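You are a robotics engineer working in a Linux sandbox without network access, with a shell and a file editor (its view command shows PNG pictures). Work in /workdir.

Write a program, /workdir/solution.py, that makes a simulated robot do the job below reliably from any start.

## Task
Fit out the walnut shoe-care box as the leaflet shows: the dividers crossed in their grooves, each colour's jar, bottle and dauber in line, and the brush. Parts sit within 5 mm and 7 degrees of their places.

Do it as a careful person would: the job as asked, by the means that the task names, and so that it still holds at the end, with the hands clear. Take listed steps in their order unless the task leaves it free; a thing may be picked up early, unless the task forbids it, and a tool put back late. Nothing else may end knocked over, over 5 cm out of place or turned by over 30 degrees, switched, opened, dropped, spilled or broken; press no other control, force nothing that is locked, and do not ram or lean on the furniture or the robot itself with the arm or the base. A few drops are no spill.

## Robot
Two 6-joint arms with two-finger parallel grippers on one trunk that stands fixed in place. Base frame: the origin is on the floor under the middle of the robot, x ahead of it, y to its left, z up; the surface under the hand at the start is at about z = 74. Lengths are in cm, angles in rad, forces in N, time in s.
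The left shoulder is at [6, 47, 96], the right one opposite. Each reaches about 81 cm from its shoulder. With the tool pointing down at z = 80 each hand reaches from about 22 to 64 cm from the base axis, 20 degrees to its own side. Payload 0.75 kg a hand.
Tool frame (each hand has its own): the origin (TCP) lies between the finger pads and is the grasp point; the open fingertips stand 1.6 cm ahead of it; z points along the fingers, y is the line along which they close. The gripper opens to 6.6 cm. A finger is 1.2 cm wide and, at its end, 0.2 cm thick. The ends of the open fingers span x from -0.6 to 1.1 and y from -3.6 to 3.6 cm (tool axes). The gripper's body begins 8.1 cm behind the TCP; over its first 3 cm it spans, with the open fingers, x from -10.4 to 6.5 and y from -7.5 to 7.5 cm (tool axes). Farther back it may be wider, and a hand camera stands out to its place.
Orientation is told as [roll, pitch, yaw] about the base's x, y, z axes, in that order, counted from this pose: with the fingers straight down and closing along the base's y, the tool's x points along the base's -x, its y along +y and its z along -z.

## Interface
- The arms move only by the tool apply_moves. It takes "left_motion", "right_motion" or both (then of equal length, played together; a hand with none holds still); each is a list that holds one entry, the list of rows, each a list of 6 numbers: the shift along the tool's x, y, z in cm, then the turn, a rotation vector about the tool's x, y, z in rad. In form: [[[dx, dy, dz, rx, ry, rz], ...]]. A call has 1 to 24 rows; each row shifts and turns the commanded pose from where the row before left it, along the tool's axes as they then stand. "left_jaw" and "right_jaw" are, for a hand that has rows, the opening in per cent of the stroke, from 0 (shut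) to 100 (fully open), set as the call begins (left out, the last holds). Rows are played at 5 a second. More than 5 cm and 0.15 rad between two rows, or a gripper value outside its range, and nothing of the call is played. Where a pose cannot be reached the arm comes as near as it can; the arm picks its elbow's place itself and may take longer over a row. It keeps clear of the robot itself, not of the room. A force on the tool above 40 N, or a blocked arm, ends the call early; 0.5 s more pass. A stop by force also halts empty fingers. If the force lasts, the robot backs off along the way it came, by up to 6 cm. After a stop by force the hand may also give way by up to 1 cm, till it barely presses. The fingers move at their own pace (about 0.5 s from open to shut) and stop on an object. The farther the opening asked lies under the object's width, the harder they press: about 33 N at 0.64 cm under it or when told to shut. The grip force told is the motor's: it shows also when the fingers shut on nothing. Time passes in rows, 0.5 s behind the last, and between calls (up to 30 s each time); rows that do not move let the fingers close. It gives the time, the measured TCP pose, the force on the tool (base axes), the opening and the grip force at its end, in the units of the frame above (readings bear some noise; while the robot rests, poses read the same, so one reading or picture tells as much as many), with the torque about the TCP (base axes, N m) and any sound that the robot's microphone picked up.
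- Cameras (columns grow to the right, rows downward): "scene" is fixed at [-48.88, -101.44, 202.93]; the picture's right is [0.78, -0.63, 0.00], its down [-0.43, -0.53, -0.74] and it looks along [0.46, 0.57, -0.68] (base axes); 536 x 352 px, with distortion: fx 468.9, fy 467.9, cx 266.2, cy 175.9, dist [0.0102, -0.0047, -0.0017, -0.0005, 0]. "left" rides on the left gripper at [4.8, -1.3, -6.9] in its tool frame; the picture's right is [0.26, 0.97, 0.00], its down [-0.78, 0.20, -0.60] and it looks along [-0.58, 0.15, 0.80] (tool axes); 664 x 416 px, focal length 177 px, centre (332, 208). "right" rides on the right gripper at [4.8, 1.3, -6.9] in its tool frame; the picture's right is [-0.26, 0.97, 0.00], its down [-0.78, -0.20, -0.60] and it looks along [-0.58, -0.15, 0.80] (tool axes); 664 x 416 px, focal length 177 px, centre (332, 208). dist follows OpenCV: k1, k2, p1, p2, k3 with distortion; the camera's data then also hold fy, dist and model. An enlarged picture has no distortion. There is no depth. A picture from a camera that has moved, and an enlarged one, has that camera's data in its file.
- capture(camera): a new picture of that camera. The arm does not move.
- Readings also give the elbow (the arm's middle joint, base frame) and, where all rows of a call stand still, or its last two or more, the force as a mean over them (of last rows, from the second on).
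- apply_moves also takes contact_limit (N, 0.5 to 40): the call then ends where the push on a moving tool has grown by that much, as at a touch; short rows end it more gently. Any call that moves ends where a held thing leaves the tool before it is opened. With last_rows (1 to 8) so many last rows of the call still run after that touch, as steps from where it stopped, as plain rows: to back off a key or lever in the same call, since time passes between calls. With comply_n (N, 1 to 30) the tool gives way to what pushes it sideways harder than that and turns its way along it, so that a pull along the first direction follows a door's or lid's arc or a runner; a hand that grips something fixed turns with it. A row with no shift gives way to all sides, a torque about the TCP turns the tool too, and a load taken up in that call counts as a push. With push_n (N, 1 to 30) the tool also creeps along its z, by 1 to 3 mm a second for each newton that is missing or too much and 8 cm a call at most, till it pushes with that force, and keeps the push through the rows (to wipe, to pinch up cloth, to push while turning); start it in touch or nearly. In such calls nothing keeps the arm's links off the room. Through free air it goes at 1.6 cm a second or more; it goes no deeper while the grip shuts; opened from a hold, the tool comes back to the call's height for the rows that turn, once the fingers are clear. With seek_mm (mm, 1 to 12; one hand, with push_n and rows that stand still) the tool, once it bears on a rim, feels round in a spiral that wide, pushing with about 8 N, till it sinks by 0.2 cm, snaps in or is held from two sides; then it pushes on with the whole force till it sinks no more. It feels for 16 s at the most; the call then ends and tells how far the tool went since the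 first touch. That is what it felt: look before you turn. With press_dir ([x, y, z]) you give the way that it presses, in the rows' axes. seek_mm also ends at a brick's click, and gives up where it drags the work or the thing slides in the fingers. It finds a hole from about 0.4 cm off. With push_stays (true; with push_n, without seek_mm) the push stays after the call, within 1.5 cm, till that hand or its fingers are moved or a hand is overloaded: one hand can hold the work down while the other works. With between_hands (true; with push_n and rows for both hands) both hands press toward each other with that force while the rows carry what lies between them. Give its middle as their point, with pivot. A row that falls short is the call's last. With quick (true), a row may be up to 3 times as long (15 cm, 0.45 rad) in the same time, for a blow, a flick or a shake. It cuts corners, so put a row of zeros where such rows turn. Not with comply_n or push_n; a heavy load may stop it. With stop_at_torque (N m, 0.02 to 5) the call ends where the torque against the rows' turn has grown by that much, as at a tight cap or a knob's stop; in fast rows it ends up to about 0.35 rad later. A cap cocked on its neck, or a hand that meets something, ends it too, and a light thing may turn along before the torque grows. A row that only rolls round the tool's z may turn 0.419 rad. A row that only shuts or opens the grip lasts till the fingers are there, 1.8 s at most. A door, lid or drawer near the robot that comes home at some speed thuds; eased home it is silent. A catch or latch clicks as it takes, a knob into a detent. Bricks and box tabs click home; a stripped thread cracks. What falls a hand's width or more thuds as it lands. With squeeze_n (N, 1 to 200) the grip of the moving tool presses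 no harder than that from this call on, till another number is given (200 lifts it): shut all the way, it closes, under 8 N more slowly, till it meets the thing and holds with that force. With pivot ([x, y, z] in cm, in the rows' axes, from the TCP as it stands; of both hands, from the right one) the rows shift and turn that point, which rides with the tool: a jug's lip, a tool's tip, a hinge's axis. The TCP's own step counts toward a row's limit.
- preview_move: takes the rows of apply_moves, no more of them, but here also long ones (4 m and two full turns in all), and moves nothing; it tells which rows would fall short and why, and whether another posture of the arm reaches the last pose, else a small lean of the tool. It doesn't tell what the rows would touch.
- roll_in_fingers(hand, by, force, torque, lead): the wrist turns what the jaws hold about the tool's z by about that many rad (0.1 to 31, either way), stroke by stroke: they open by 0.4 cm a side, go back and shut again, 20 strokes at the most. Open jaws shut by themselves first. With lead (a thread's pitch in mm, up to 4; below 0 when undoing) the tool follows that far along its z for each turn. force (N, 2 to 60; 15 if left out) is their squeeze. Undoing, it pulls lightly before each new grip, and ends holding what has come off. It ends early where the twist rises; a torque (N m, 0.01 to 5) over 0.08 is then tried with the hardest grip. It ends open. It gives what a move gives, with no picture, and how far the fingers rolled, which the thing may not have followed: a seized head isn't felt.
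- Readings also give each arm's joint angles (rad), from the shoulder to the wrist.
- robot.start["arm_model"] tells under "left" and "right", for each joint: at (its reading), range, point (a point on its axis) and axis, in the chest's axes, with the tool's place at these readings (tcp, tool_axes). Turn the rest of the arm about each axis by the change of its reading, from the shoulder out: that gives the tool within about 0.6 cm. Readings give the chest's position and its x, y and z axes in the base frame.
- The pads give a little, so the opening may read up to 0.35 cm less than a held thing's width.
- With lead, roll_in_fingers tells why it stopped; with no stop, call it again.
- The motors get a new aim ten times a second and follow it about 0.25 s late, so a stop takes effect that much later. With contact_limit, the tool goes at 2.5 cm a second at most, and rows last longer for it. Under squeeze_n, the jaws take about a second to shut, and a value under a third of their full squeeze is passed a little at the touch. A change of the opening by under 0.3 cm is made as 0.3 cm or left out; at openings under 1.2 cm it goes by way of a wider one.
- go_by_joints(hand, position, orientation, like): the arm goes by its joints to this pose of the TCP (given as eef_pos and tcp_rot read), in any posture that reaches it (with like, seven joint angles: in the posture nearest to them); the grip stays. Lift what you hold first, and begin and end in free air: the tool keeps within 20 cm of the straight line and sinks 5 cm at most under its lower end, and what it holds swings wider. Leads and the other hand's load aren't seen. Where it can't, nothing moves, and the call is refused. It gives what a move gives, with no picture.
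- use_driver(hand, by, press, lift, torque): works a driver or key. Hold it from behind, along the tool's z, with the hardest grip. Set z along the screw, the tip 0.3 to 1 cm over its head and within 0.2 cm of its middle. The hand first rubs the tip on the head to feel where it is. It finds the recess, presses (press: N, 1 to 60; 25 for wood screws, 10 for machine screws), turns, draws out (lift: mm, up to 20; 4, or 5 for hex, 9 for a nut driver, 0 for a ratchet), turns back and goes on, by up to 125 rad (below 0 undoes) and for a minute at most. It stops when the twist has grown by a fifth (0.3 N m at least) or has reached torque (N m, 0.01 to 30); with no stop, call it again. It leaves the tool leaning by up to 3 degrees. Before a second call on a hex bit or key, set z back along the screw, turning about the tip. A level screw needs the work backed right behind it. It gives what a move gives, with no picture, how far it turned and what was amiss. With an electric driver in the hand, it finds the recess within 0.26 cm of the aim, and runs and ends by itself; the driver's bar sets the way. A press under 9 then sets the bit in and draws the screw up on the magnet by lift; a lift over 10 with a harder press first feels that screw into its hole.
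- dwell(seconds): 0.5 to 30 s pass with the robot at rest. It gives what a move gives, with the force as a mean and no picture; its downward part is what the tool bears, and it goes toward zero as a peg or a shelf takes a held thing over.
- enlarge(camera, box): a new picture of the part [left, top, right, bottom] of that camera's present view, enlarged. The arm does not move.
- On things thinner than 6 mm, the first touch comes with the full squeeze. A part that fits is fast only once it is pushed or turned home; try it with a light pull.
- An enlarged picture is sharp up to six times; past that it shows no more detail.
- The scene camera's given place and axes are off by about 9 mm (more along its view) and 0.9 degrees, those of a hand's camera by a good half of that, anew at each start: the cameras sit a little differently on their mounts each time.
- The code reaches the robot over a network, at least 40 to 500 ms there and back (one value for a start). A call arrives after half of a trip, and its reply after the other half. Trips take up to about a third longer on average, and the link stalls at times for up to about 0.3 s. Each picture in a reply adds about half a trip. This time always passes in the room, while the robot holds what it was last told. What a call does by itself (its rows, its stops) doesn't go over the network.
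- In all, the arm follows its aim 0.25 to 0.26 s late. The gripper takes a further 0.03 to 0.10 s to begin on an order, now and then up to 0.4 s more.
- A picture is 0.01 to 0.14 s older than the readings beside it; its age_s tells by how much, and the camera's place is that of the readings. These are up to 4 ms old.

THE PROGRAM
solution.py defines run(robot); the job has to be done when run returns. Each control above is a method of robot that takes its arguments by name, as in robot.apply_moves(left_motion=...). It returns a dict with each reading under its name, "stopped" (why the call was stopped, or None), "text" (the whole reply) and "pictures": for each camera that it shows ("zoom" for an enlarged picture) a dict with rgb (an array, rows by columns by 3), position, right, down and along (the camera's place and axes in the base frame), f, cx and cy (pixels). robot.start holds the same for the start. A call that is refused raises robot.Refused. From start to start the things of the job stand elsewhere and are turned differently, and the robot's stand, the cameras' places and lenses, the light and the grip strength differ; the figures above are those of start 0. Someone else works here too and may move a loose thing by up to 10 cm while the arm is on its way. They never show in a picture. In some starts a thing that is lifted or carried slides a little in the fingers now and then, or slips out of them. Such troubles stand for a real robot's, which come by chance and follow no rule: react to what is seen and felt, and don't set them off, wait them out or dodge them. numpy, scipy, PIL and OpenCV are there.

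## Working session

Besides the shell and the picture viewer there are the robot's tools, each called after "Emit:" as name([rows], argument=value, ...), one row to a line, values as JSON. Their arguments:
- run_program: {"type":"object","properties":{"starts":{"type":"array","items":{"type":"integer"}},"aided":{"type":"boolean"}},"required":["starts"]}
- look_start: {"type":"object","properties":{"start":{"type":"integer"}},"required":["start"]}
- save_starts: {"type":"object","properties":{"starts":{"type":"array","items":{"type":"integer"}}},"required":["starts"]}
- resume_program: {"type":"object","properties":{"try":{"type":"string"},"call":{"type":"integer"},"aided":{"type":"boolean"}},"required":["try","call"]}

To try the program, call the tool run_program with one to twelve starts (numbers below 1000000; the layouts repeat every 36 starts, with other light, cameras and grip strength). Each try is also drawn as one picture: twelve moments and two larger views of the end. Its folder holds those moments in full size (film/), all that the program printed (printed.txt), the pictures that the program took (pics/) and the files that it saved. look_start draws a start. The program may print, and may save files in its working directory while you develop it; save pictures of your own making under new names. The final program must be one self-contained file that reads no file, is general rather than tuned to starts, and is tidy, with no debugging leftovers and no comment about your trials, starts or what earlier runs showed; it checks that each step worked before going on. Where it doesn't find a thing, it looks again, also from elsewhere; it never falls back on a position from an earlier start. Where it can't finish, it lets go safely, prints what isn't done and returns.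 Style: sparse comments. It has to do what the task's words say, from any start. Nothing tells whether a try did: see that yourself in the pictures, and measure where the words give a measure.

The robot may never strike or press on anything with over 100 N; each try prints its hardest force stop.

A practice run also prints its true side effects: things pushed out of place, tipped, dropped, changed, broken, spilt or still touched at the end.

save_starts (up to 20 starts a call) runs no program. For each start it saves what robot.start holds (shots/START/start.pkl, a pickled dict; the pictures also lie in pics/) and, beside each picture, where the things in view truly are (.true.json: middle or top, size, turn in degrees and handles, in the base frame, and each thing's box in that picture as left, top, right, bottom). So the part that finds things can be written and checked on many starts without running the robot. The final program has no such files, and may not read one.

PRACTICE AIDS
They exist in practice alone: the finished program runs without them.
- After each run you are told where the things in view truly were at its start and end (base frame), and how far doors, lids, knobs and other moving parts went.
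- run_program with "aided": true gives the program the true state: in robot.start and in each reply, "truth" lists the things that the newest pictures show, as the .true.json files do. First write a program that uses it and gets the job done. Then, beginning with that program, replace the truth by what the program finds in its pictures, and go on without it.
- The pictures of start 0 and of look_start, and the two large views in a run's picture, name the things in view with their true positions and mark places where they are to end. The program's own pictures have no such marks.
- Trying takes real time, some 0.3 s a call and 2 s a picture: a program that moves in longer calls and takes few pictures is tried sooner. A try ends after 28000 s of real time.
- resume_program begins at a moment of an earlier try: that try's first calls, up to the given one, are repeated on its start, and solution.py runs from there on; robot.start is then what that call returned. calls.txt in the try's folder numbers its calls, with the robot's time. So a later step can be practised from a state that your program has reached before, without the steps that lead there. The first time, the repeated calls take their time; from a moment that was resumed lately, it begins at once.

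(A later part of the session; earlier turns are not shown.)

```bash
cd /workdir && wc -l src/*.py dev/*.py && cat src/a_geometry.py src/b_shapes.py src/c_vision.py
```

```text
   102 src/a_geometry.py
   240 src/b_shapes.py
   214 src/c_vision.py
   230 src/d_arm.py
   275 src/e_world.py
   291 src/f_bench.py
   147 src/g_plan.py
   255 src/h_job.py
    15 dev/cmd_exp.py
    68 dev/exp_base.py
    40 dev/hook.py
    24 dev/joints.py
    22 dev/judge.py
    25 dev/lib.py
    20 dev/m1.py
    76 dev/m2.py
    26 dev/m3.py
     8 dev/main_exp.py
    38 dev/meas.py
    14 dev/moved.py
    17 dev/pics.py
     9 dev/plot.py
    14 dev/sheet.py
    37 dev/survey_exp.py
    16 dev/t1.py
    11 dev/t10.py
    10 dev/t11.py
    27 dev/t12.py
     5 dev/t13.py
    40 dev/t14.py
    27 dev/t15.py
    19 dev/t16.py
    34 dev/t17.py
    18 dev/t18.py
    27 dev/t19.py
     9 dev/t2.py
    24 dev/t20.py
    40 dev/t21.py
    23 dev/t22.py
    43 dev/t23.py
    33 dev/t24.py
    25 dev/t25.py
    14 dev/t26.py
    19 dev/t27.py
     5 dev/t28.py
    13 dev/t3.py
     7 dev/t4.py
    74 dev/t5.py
    36 dev/t6.py
    32 dev/t7.py
    17 dev/t8.py
    28 dev/t9.py
    21 dev/views9.py
  2904 total
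"""Fits out the shoe-care box: dividers, jars, bottles, daubers, brush. Lengths in cm."""
import functools
import itertools
import math

import cv2
import numpy as np
from scipy.spatial.transform import Rotation

TABLE = 74.0
UP = np.array([0.0, 0.0, 1.0])
DOWN_TOOL = np.diag([-1.0, 1.0, -1.0])
HANDS = ("left", "right")
RNG = np.random.default_rng(0)


# ---------------------------------------------------------------- geometry

def unit(v):
    v = np.asarray(v, float)
    return v / np.maximum(np.linalg.norm(v, axis=-1, keepdims=True), 1e-12)


def turn(w):
    return Rotation.from_rotvec(w).as_matrix()


def turn_of(R):
    return Rotation.from_matrix(R).as_rotvec()


def pose(p=(0, 0, 0), R=None):
    T = np.eye(4)
    T[:3, 3] = p
    if R is not None:
        T[:3, :3] = R
    return T


def planar(x, y, z, yaw):
    return pose((x, y, z), turn([0, 0, yaw]))


def inv(T):
    out = np.zeros_like(T)
    Rt = np.swapaxes(T[..., :3, :3], -1, -2)
    out[..., :3, :3] = Rt
    out[..., :3, 3] = -(Rt @ T[..., :3, 3:])[..., 0]
    out[..., 3, 3] = 1
    return out


def carry(T, X):
    return np.asarray(X, float) @ np.swapaxes(T[..., :3, :3], -1, -2) + (T[..., None, :3, 3] if T.ndim > 2 else T[:3, 3])


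def shifted(T, d):
    out = T.copy()
    out[..., :3, 3] += d
    return out


def about(point, w, shift=(0, 0, 0)):
    R = turn(w)
    return pose(np.asarray(point) - R @ point + shift, R)


def gap(A, B):
    """Shift and turn, in base axes, that lead from pose A to pose B."""
    return np.r_[B[:3, 3] - A[:3, 3], turn_of(B[:3, :3] @ A[:3, :3].T)]


def between(A, B, t):
    d = gap(A, B) * t
    return pose(A[:3, 3] + d[:3], turn(d[3:]) @ A[:3, :3])


def heading(v):
    return math.atan2(v[1], v[0])


def tool_pose(p, azimuth, lean=0.0, roll=0.0):
    return pose(p, turn([0, 0, azimuth]) @ turn([0, -lean, 0]) @ DOWN_TOOL @ turn([0, 0, roll]))


class Freedom:
    """Small motions about a centre that a pose is unsure by: shift and turn, one standard deviation a column."""

    def __init__(self, centre, basis):
        self.centre, self.basis = np.asarray(centre, float), basis

    def motion(self, a):
        d = self.basis @ a
        return about(self.centre, d[3:], d[:3])

    def flow(self, X):
        return np.cross(self.basis[3:].T[None], (X - self.centre)[:, None]) + self.basis[:3].T[None]


def loose(centre, shifts, turns, axes=np.eye(3)):
    sizes = np.r_[np.broadcast_to(shifts, 3), np.broadcast_to(turns, 3)]
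    return Freedom(centre, (np.kron(np.eye(2), axes) * sizes)[:, sizes > 0])


# ---------------------------------------------------------------- shapes

MATERIALS = ("walnut", "felt", "pine", "beech", "red", "brown", "blue", "black", "white", "finger")


class Shape:
    """Sampled edges for the fitting, and blocks and cylinders for hiding and for clearance."""

    def __init__(self):
        self.rows, self.cones = [], []
        self.blocks, self.cylinders = [], []
        self.table = None

    def bounds(self):
        solids = self.blocks + [((-r, -r, z0), (r, r, z1)) for r, z0, z1 in self.cylinders]
        return np.array([np.min(solids, (0, 1)), np.max(solids, (0, 1))])

    def centre(self):
        return self.bounds.mean(0)

    def extent(self):
        return self.bounds[1] - self.centre

    def edge(self, P, Q, na, nb, material, step=0.35, concave=False):
        P, Q, na, nb = np.array(P, float), np.array(Q, float), unit(na), unit(nb)
        n = max(1, round(np.linalg.norm(Q - P) / step))
        sign = 1 if concave else -1
        sa, sb = sign * unit(nb - na * (na @ nb)), sign * unit(na - nb * (na @ nb))
        for t in (np.arange(n) + 0.5) / n:
            self.rows.append(np.r_[P + t * (Q - P), na, nb, sa, sb, MATERIALS.index(material)])

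    def rim(self, outline, level, normal, material, axes=np.eye(3), step=0.35):
        """Edges between a flat face and its walls; the solid lies left of the outline."""
        for P, Q in zip(outline, outline[1:] + outline[:1]):
            out = np.array([Q[1] - P[1], P[0] - Q[0], 0])
            self.edge(axes @ (*P, level), axes @ (*Q, level), axes @ (0, 0, normal), axes @ out, material, step)

    def corners(self, outline, lo, hi, material, axes=np.eye(3), step=0.35):
        for O, P, Q in zip(outline[-1:] + outline[:-1], outline, outline[1:] + outline[:1]):
            na, nb = np.array([P[1] - O[1], O[0] - P[0], 0]), np.array([Q[1] - P[1], P[0] - Q[0], 0])
            if np.cross(na, nb)[2] > 0:
                self.edge(axes @ (*P, lo), axes @ (*P, hi), axes @ na, axes @ nb, material, step)

    def lathe(self, profile, materials):
        """A turned body from (radius, height) points, listed from the foot to the top."""
        flat = [unit([z1 - z0, r0 - r1]) for (r0, z0), (r1, z1) in zip(profile, profile[1:])]
        for i, material in enumerate(materials):
            (r0, z0), (r1, z1) = profile[i:i + 2]
            if material is None:
                continue
            if abs(z1 - z0) > 0.25:
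                self.cones.append((r0, z0, r1, z1, MATERIALS.index(material)))
            if i and flat[i - 1][0] * flat[i][1] - flat[i - 1][1] * flat[i][0] > 0.1:
                for a in np.linspace(0, 2 * np.pi, int(12 + 14 * r0), endpoint=False):
                    e = np.array([math.cos(a), math.sin(a), 0])
                    na, nb = (e * n[0] + UP * n[1] for n in flat[i - 1:i + 1])
                    self.edge(e * r0 + UP * z0, e * r0 + UP * z0, na, nb, material)

    def edges(self, eye, up):
        """Points, tangents, inward directions and materials of the edges that show from the eye."""
        if self.table is None:
            self.table = np.array(self.rows)
        X, na, nb, sa, sb = (self.table[:, i:i + 3] for i in range(0, 15, 3))
        sight = unit(eye - X)
        fa, fb = (na * sight).sum(1) > 0.02, (nb * sight).sum(1) > 0.02
        lit = (na - nb) @ up
        use_a = fa & (~fb | (lit > 0.55))
        use_b = fb & (~fa | (lit < -0.55))
        keep = use_a | use_b
        inward = np.where(use_a[:, None], sa, sb)
        parts = [np.c_[X, unit(np.cross(na, nb)), inward, self.table[:, 15]][keep]]
        reach, facing = max(math.hypot(eye[0], eye[1]), 1e-6), heading(eye)
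        for r0, z0, r1, z1, material in self.cones:
            slope = (r1 - r0) / (z1 - z0)
            cos = (r0 + slope * (eye[2] - z0)) / reach
            if abs(cos) >= 1:
                continue
            n = max(2, round((z1 - z0) / 0.25))
            z = z0 + (z1 - z0) * (np.arange(n) + 0.5) / n
            for a in (facing + math.acos(cos), facing - math.acos(cos)):
                e = np.array([math.cos(a), math.sin(a), 0])
                rest = np.tile(np.r_[unit(e * slope + UP), -e, material], (n, 1))
                parts.append(np.c_[np.outer(r0 + slope * (z - z0), e) + np.outer(z, UP), rest])
        E = np.concatenate(parts)
        return E[~self.hides(E[:, :3], eye, -0.03)]

    def hides(self, X, eye, grow=0.0):
        d = eye - X
        d = np.where(np.abs(d) < 1e-9, 1e-9, d)
        hidden = np.zeros(len(X), bool)
        for lo, hi in self.blocks:
            t0, t1 = (np.subtract(lo, grow) - X) / d, (np.add(hi, grow) - X) / d
            near, far = np.minimum(t0, t1).max(1), np.maximum(t0, t1).min(1)
            hidden |= (near < far) & (far > 0) & (near < 1)
        for r, z0, z1 in self.cylinders:
            a, b = (d[:, :2] ** 2).sum(1), (d[:, :2] * X[:, :2]).sum(1)
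            root = np.sqrt(np.maximum(b * b - a * ((X[:, :2] ** 2).sum(1) - (r + grow) ** 2), 0))
            t0, t1 = (z0 - grow - X[:, 2]) / d[:, 2], (z1 + grow - X[:, 2]) / d[:, 2]
            near = np.maximum((-b - root) / a, np.minimum(t0, t1))
            far = np.minimum((-b + root) / a, np.maximum(t0, t1))
            hidden |= (near < far) & (far > 0) & (near < 1)
        return hidden

    def distance(self, X):
        best = np.full(X.shape[:-1], 99.0)
        for lo, hi in self.blocks:
            d = np.maximum(np.subtract(lo, X), X - hi)
            best = np.minimum(best, np.linalg.norm(np.maximum(d, 0), axis=-1) + np.minimum(d.max(-1), 0))
        if self.cylinders:
            radius = np.hypot(X[..., 0], X[..., 1])
            for r, z0, z1 in self.cylinders:
                a, b = radius - r, np.maximum(z0 - X[..., 2], X[..., 2] - z1)
                best = np.minimum(best, np.hypot(np.maximum(a, 0), np.maximum(b, 0)) + np.minimum(np.maximum(a, b), 0))
        return best


def rectangle(x0, x1, y0, y1):
    return [(x0, y0), (x1, y0), (x1, y1), (x0, y1)]


# The box's frame: x towards the rail with the holes, y away from the brush bay, z from the table.
RIM, FLOOR = 4.4, 1.0
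COLOURS = ("black", "brown", "red", "blue")
COLUMNS = (11.45, 5.65, -0.15, -5.95)
GROOVES = (8.55, 2.75, -3.05)
CROSS = (-1.1, 2.75)
JAR_ROW, BOTTLE_ROW, HOLE_ROW, BAY = -4.0, 1.8, 6.2, -11.85


def box_shape():
    s = Shape()
    outer, bay = rectangle(-7.6, 7.6, -15.05, 15.05), rectangle(-7.0, 7.0, -14.25, -9.45)
    g, x = 0.36, CROSS[0]
    well = [(-6.6, -8.55), (x - g, -8.55), (x - g, -8.95), (x + g, -8.95), (x + g, -8.55), (4.4, -8.55)]
    for y in GROOVES[::-1]:
        well += [(4.4, y - g), (4.8, y - g), (4.8, y + g), (4.4, y + g)]
    well += [(4.4, 14.05), (x + g, 14.05), (x + g, 14.45), (x - g, 14.45), (x - g, 14.05), (-6.6, 14.05)]
    for y in GROOVES:
        well += [(-6.6, y + g), (-7.0, y + g), (-7.0, y - g), (-6.6, y - g)]
    holes = [[(HOLE_ROW + 0.66 * math.cos(a), y - 0.66 * math.sin(a)) for a in np.arange(16) * np.pi / 8] for y in COLUMNS]
    for outline in [outer, well[::-1], bay[::-1]] + holes:
        s.rim(outline, RIM, 1, "walnut", step=0.3)
    s.corners(outer, 1.0, RIM, "walnut")
    for outline in (rectangle(-6.6, 4.4, -8.55, 14.05), rectangle(-7.0, 4.4, -14.25, -9.45)):
        for P, Q in zip(outline, outline[1:] + outline[:1]):
            s.edge((*P, 1.06), (*Q, 1.06), UP, (P[1] - Q[1], Q[0] - P[0], 0), "felt", 0.4, concave=True)
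    s.blocks = [((-7.6, -15.05, 0), (7.6, 15.05, FLOOR)), ((-7.6, -15.05, 0), (7.6, -14.25, RIM)),
                ((-7.6, -15.05, 0), (-7.0, 15.05, RIM)), ((7.0, -15.05, 0), (7.6, 15.05, RIM)),
                ((-7.0, 14.45, 0), (7.0, 15.05, RIM)), ((-7.0, -9.45, 0), (7.0, -8.95, RIM)),
                ((4.8, -9.0, 0), (7.0, 14.5, RIM))]
    for y in COLUMNS:
        s.blocks += [((-7.0, y - 2.54, 0), (-6.6, y + 2.54, RIM)), ((4.4, y - 2.54, 0), (4.8, y + 2.54, RIM))]
    for x in (JAR_ROW, BOTTLE_ROW):
        s.blocks += [((x - 2.54, 14.05, 0), (x + 2.54, 14.45, RIM)), ((x - 2.54, -8.95, 0), (x + 2.54, -8.55, RIM))]
    return s


def divider_shape(long):
    s = Shape()
    half = 11.65 if long else 5.85
    outline = [(-half, 0)]
    if not long:
        outline += [(-0.36, 0), (-0.36, 1.75), (0.36, 1.75), (0.36, 0)]
    outline += [(half, 0), (half, 3.4)]
    if long:
        for x in (5.8, 0, -5.8):
            outline += [(x + 0.36, 3.4), (x + 0.36, 1.65), (x - 0.36, 1.65), (x - 0.36, 3.4)]
    outline += [(-half, 3.4)]
    axes = np.array([[1.0, 0, 0], [0, 0, -1], [0, 1, 0]])
    s.rim(outline, 0.3, 1, "pine", axes, 0.25)
    s.rim(outline, -0.3, -1, "pine", axes, 0.25)
    s.corners(outline, -0.3, 0.3, "pine", axes, 0.1)
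    if long:
        s.blocks = [((-half, -0.3, 0), (half, 0.3, 1.65))]
        s.blocks += [((a, -0.3, 0), (b, 0.3, 3.4)) for a, b in ((-half, -6.16), (-5.44, -0.36), (0.36, 5.44), (6.16, half))]
    else:
        s.blocks = [((-half, -0.3, 1.75), (half, 0.3, 3.4)), ((-half, -0.3, 0), (-0.36, 0.3, 3.4)), ((0.36, -0.3, 0), (half, 0.3, 3.4))]
    return s


def jar_shape(colour):
    s = Shape()
    s.lathe([(0, 0), (2.1, 0), (2.3, 0.25), (2.3, 3.35), (2.05, 3.7), (2.05, 5.3), (0, 5.3)], [colour] * 6)
    s.cylinders = [(2.28, 0.2, 3.35), (2.04, 0, 5.3)]
    return s


def bottle_shape(colour):
    s = Shape()
    s.lathe([(0, 0), (2.05, 0), (2.25, 0.25), (2.25, 5.0), (1.75, 5.85), (1.15, 6.35), (1.15, 8.4), (0, 8.4)],
            [colour] * 5 + ["white"] * 2)
    s.cylinders = [(2.23, 0.2, 5.0), (1.73, 0, 5.85), (1.14, 0, 8.4)]
    return s


def dauber_shape(colour):
    s = Shape()
    s.lathe([(0, 0), (0.55, 0), (0.55, 7.3), (0.62, 8.1), (1.08, 8.9), (1.08, 9.7), (0.7, 10.4), (0, 10.4)],
            [colour, colour, None, colour, colour, colour, colour])
    s.cylinders = [(0.54, 0, 10.4), (1.06, 8.9, 9.7), (0.69, 8.3, 10.4)]
    return s


def brush_shape():
    s = Shape()
    outline = [(cx + 1.4 * math.cos(a), cy + 1.4 * math.sin(a))
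               for k, (cx, cy) in enumerate(((5.0, 0.55), (-5.0, 0.55), (-5.0, -0.55), (5.0, -0.55)))
               for a in (k + np.arange(4) / 3) * np.pi / 2]
    s.rim(outline, 4.9, 1, "beech")
    s.rim(outline, 3.1, -1, "beech")
    s.corners(outline, 3.1, 4.9, "beech")
    s.blocks = [((-5.0, -1.94, 3.1), (5.0, 1.94, 4.9)), ((-6.38, -0.55, 3.1), (6.38, 0.55, 4.9)), ((-5.9, -1.5, 0), (5.9, 1.5, 4.9))]
    return s


# The fingers' middle lies beside the TCP by PAD along the tool's x; their ends are TIP ahead of it.
PAD, TIP = 0.25, 1.6


def finger_shape(side, opening):
    s = Shape()
    ring = [[np.array([PAD + x, side * (opening / 2 + y), TIP - d]) for x, y in
             ((0.5 + 0.227 * d, 0.02 + 0.088 * d), (0.5 + 0.227 * d, 0.1 + 0.389 * d),
              (-0.5 - 0.326 * d, 0.1 + 0.389 * d), (-0.5 - 0.326 * d, 0.02 + 0.088 * d))] for d in (0, 3)]
    normals = [unit(side * np.cross(ring[1][i] - ring[0][i], ring[0][(i + 1) % 4] - ring[0][i])) for i in range(4)]
    for i in range(4):
        s.edge(ring[0][i], ring[1][i], normals[i - 1], normals[i], "finger", 0.15)
        s.edge(ring[0][i], ring[0][(i + 1) % 4], normals[i], UP, "finger", 0.06)
    return s


def finger_hull(side, opening):
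    points = [(PAD + sx * w, side * (opening / 2 + y), z) for sx in (-1, 1)
              for w, ys, z in ((0.6, (-0.07, 0.2), TIP + 0.08), (2.3, (0.3, 2.75), -3.5), (2.5, (0.3, 3.3), -5.0)) for y in ys]
    return np.array(points + [(1.0, side * (opening / 2 + 9), -6.0), (-3.0, side * (opening / 2 + 0.3), -8.0)])


# ---------------------------------------------------------------- pictures and fitting

TABLE_COLOUR = np.array([135.0, 145.0, 152.0])
# Shades of each material beside a table of the colour above, the first two as lit from the top, and the leeway of their hue.
SHADES = {
    "walnut": ([(116, 94, 85), (90, 72, 64), (60, 46, 38), (37, 29, 21), (27, 20, 12)], 0.075),
    "felt": ([(45, 71, 56), (36, 58, 45), (24, 42, 31)], 0.08),
    "pine": ([(235, 219, 185), (195, 177, 143), (132, 113, 85), (100, 82, 57), (78, 61, 39)], 0.055),
    "beech": ([(217, 175, 117), (184, 145, 94), (129, 98, 60), (85, 62, 36)], 0.055),
    "red": ([(157, 64, 72), (142, 47, 55), (110, 35, 40), (78, 20, 22), (80, 38, 33), (58, 28, 30)], 0.1),
    "brown": ([(154, 107, 81), (140, 89, 57), (112, 70, 42), (78, 48, 26), (55, 40, 30)], 0.07),
    "blue": ([(72, 96, 170), (53, 77, 149), (38, 57, 112), (24, 37, 74), (42, 44, 62)], 0.09),
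    "black": ([(68, 72, 78), (51, 52, 56), (30, 31, 32), (15, 13, 12), (38, 33, 26)], 0.06),
    "white": ([(241, 252, 261), (210, 222, 230), (155, 158, 161), (120, 121, 121)], 0.045),
    "table": ([(140, 150, 157), (118, 127, 133), (92, 98, 102)], 0.04),
    "finger": ([(38, 39, 41), (20, 21, 22), (8, 8, 8)], 0.12),
}


def hue_space(rgb):
    c = np.log(np.asarray(rgb, np.float32) + 20)
    return np.stack([c[..., 0] - c[..., 1], c[..., 2] - c[..., 1], c.mean(-1)], -1)


HUE_LOW, HUE_STEP, HUE_BINS = np.float32([-0.9, -0.9, 3.0]), np.float32([0.0125, 0.0125, 0.07]), (170, 140, 42)


@functools.lru_cache(None)
def palette(material):
    """How much each bin of the hue space looks like a material, from 0 to 255."""
    shades, leeway = SHADES[material.split()[0]]
    shades, range_ = (shades[:2], 0.16) if material.endswith(" top") else (shades, 0.22)
    axes = np.ix_(*[low + step * np.arange(n) for low, step, n in zip(HUE_LOW, HUE_STEP, HUE_BINS)])
    distances = (sum(np.float32((axis - s) / w) ** 2 for axis, s, w in zip(axes, shade, (leeway, leeway, range_))) for shade in hue_space(shades))
    return np.uint8(255.5 / (1 + (functools.reduce(np.minimum, distances) / 4) ** 2)).ravel()


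def sample(image, uv):
    uv = np.ascontiguousarray(uv, np.float32)
    flat = uv.reshape(-1, 2)
    padded = np.zeros((-(-len(flat) // 512) * 512, 2), np.float32)
    padded[:len(flat)] = flat
    out = cv2.remap(image, padded.reshape(-1, 512, 2), None, cv2.INTER_LINEAR, borderMode=cv2.BORDER_CONSTANT)
    return out.reshape(-1, *image.shape[2:])[:len(flat)].reshape(uv.shape[:-1] + image.shape[2:])


def table_colour(rgb, free, leeway):
    """The commonest greyish colour of a picture."""
    pixels = cv2.blur(rgb, (3, 3))[::3, ::3][free[::3, ::3] > 0]
    d = hue_space(pixels) - hue_space(TABLE_COLOUR)
    fair = (np.abs(d[:, :2]).max(1) < leeway) & (np.abs(d[:, 2]) < 0.5)
    if fair.sum() < 300:
        return None
    pixels, d = pixels[fair], d[fair] / (0.025, 0.025, 0.15)
    seeds = d[::max(1, len(d) // 150)]
    weights = np.exp(-0.5 * ((d[None, ::4] - seeds[:, None]) ** 2).sum(-1))
    best = weights[weights.sum(1).argmax()]
    return best @ pixels[::4] / best.sum()


class View:
    """A picture, colour-balanced, with the camera's pose and the parts that the fingers leave free."""

    def __init__(self, picture, camera, gain, covers=()):
        self.camera, self.f = camera, picture["f"]
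        self.centre = np.array([picture["cx"], picture["cy"]]) - 0.5
        rgb = picture["rgb"][:int(self.centre[1] + 0.85 * self.f) + 3]
        self.rgb = cv2.GaussianBlur(rgb.astype(np.float32), (0, 0), 0.6) * np.float32(gain)
        self.free = np.zeros(rgb.shape[:2], np.uint8)
        self.free[3:-3, 3:-3] = 255
        for points in covers:
            local = self.local(points)
            local[:, 2] = np.maximum(local[:, 2], 0.3)
            hull = cv2.convexHull((self.centre + self.f * local[:, :2] / local[:, 2:]).astype(np.int32))
            cv2.fillConvexPoly(self.free, hull, 0)

    @property
    def eye(self):
        return self.camera[:3, 3]

    def local(self, X):
        return (X - self.eye) @ self.camera[:3, :3]

    def project(self, X):
        c = self.local(X)
        return np.where(c[..., 2:] > 0.5, self.centre + self.f * c[..., :2] / np.maximum(c[..., 2:], 0.5), -1e4)

    def sees(self, X):
        return sample(self.free, self.project(X)) > 252

    def bins(self):
        bins = np.rint((hue_space(self.rgb) - HUE_LOW) / HUE_STEP).astype(np.int32)
        return np.ravel_multi_index(np.moveaxis(bins, -1, 0), HUE_BINS, mode="clip").astype(np.int32)

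    def likeness(self, material):
        return palette(material).take(self.bins)


class Edges:
    """The model's edges in one view, with the picture's evidence along each edge point's normal."""

    def __init__(self, view, shape, T, freedom, reach, blockers, most):
        E = shape.edges(carry(inv(T), view.eye), T[2, :3])
        X = carry(T, E[:, :3])
        keep = view.sees(X)
        for other, where in blockers:
            back = inv(where)
            keep &= ~other.hides(carry(back, X), carry(back, view.eye), -0.02)
        self.share = keep.mean() if len(keep) else 0.0
        keep = np.flatnonzero(keep)
        keep = keep[np.linspace(0, len(keep) - 1, min(most, len(keep))).astype(int)]
        E, X = E[keep], X[keep]
        self.count = len(X)
        if not self.count:
            return
        uv = view.project(X)
        along = unit(view.project(X + 0.01 * E[:, 3:6] @ T[:3, :3].T) - uv)
        normal = along[:, ::-1] * (1, -1)
        inward = view.project(X + 0.01 * E[:, 6:9] @ T[:3, :3].T) - uv
        normal *= np.where((normal * inward).sum(1) > 0, -1, 1)[:, None]
        moved = view.project(X[:, None] + 0.01 * freedom.flow(X))
        self.slope = ((moved - uv[:, None]) * normal[:, None]).sum(-1) / 0.01
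        self.pixel = view.local(X)[:, 2] / view.f
        self.points, self.uv, self.normal = X, uv, normal
        half = int(np.clip(reach * np.percentile(np.linalg.norm(self.slope, axis=1), 90), 4, 90)) + 3
        self.offsets = np.arange(-half, half + 1.0)
        line = uv[:, None] + normal[:, None] * self.offsets[:, None]
        profile = sum(sample(view.rgb, line + along[:, None] * k) for k in (-1.2, 0, 1.2)) / 3
        step = np.linalg.norm(np.roll(profile, -1, 1) - np.roll(profile, 1, 1), axis=2)
        before, after = np.roll(step, 1, 1), np.roll(step, -1, 1)
        peak = (step > before) & (step >= after) & (np.roll(sample(view.free, line), -1, 1) > 252)
        peak[:, :2] = peak[:, -2:] = False
        self.exact = self.offsets + 0.5 * (before - after) / np.minimum(before - 2 * step + after, -1e-6) * peak
        contrast = (step / (profile.mean(2) + 35)) ** 2
        inside = np.zeros_like(step)
        for m in np.unique(E[:, 9]).astype(int):
            rows = E[:, 9] == m
            inside[rows] = sample(view.likeness(MATERIALS[m]), line[rows]) / 255
        inner, outer = np.maximum(np.roll(inside, 1, 1), np.roll(inside, 2, 1)), np.roll(inside, -2, 1)
        self.weight = peak * contrast / (contrast + 0.015) * inner * (1 - 0.3 * outer)

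    def votes(self, blur):
        spread = np.exp(-0.5 * (np.arange(-int(3 * blur) - 1, int(3 * blur) + 2) / blur) ** 2)
        return np.minimum(cv2.filter2D(self.weight.astype(np.float32), -1, spread[None], borderType=cv2.BORDER_CONSTANT),
                          cv2.dilate(self.weight.astype(np.float32), np.ones((1, 2 * int(2 * blur) + 3))))

    def match(self, a, width):
        d = self.exact - (self.slope @ a)[:, None]
        fit = self.weight * np.exp(-0.5 * (d / width) ** 2)
        k = np.arange(self.count), fit.argmax(1)
        return d[k], fit[k]


class Fit:
    def __init__(self, motion, score, count, share, information):
        self.motion, self.score, self.count, self.share, self.information = motion, score, count, share, information


def search(sets, size, samples=1500):
    """Coarse alignment: a shrinking cloud of trial motions votes on the edge evidence."""
    cloud = RNG.normal(size=(samples, size)) * 1.1
    total = sum(e.count for e in sets)
    for _ in range(7):
        spread = np.linalg.cholesky(np.cov(cloud.T).reshape(size, size) + 1e-8 * np.eye(size))
        score = -0.004 * (cloud ** 2).sum(1)
        for e in sets:
            blur = max(0.9, 0.22 * np.median(np.linalg.norm(e.slope @ spread, axis=1)))
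            at = np.clip(np.rint(cloud @ e.slope.T - e.offsets[0]).astype(int), 0, len(e.offsets) - 1)
            score += e.votes(blur)[np.arange(e.count), at].sum(1) / total
        elite = cloud[np.argsort(-score)[:samples // 25]]
        jitter = np.linalg.cholesky(np.cov(elite.T).reshape(size, size) + 1e-8 * np.eye(size))
        cloud = elite[RNG.integers(len(elite), size=samples)] + 0.5 * RNG.normal(size=(samples, size)) @ jitter.T
        cloud[0] = elite[0]
    return cloud[0]


def fit(sights, freedom, blockers=(), coarse=True):
    """Moves the shapes in sights, a list of (view, shape, pose), as one body onto the pictures' edges."""
    size = freedom.basis.shape[1]
    a = np.zeros(size)

    def gather(reach, most):
        D = freedom.motion(a)
        here = Freedom(carry(D, freedom.centre), freedom.basis)
        sets = [Edges(view, shape, D @ T, here, reach, blockers, most) for view, shape, T in sights]
        return [e for e in sets if e.count]

    for reach in ((3.0, 1.0) if coarse else ()):
        sets = gather(reach, max(60, 260 // len(sights)))
        if sum(e.count for e in sets) < 8:
            return Fit(np.eye(4), 0.0, 0, 0.0, np.eye(size))
        for e in sets:
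            e.slope *= reach / 3
        a = a + search(sets, size) * reach / 3
    for widths in ((2.5, 2.0, 1.5, 1.5), (1.5, 1.2, 1.0, 1.0)):
        sets = gather(0.3, 900)
        if sum(e.count for e in sets) < 8:
            return Fit(np.eye(4), 0.0, 0, 0.0, np.eye(size))
        step = np.zeros(size)
        for width in widths:
            H, g, found = np.eye(size), -(a + step), 0.0
            for e in sets:
                d, w = e.match(step, width * np.maximum(1, 0.035 / e.pixel)[:, None])
                found += w.sum()
                w = w / (1.0 + (0.05 / e.pixel) ** 2)
                H += e.slope.T @ (e.slope * w[:, None])
                g += e.slope.T @ (w * d)
            step = step + np.linalg.solve(H, g)
        a = a + step
    count = sum(e.count for e in sets)
    return Fit(freedom.motion(a), found / count, count, max(e.share for e in sets), H)
```

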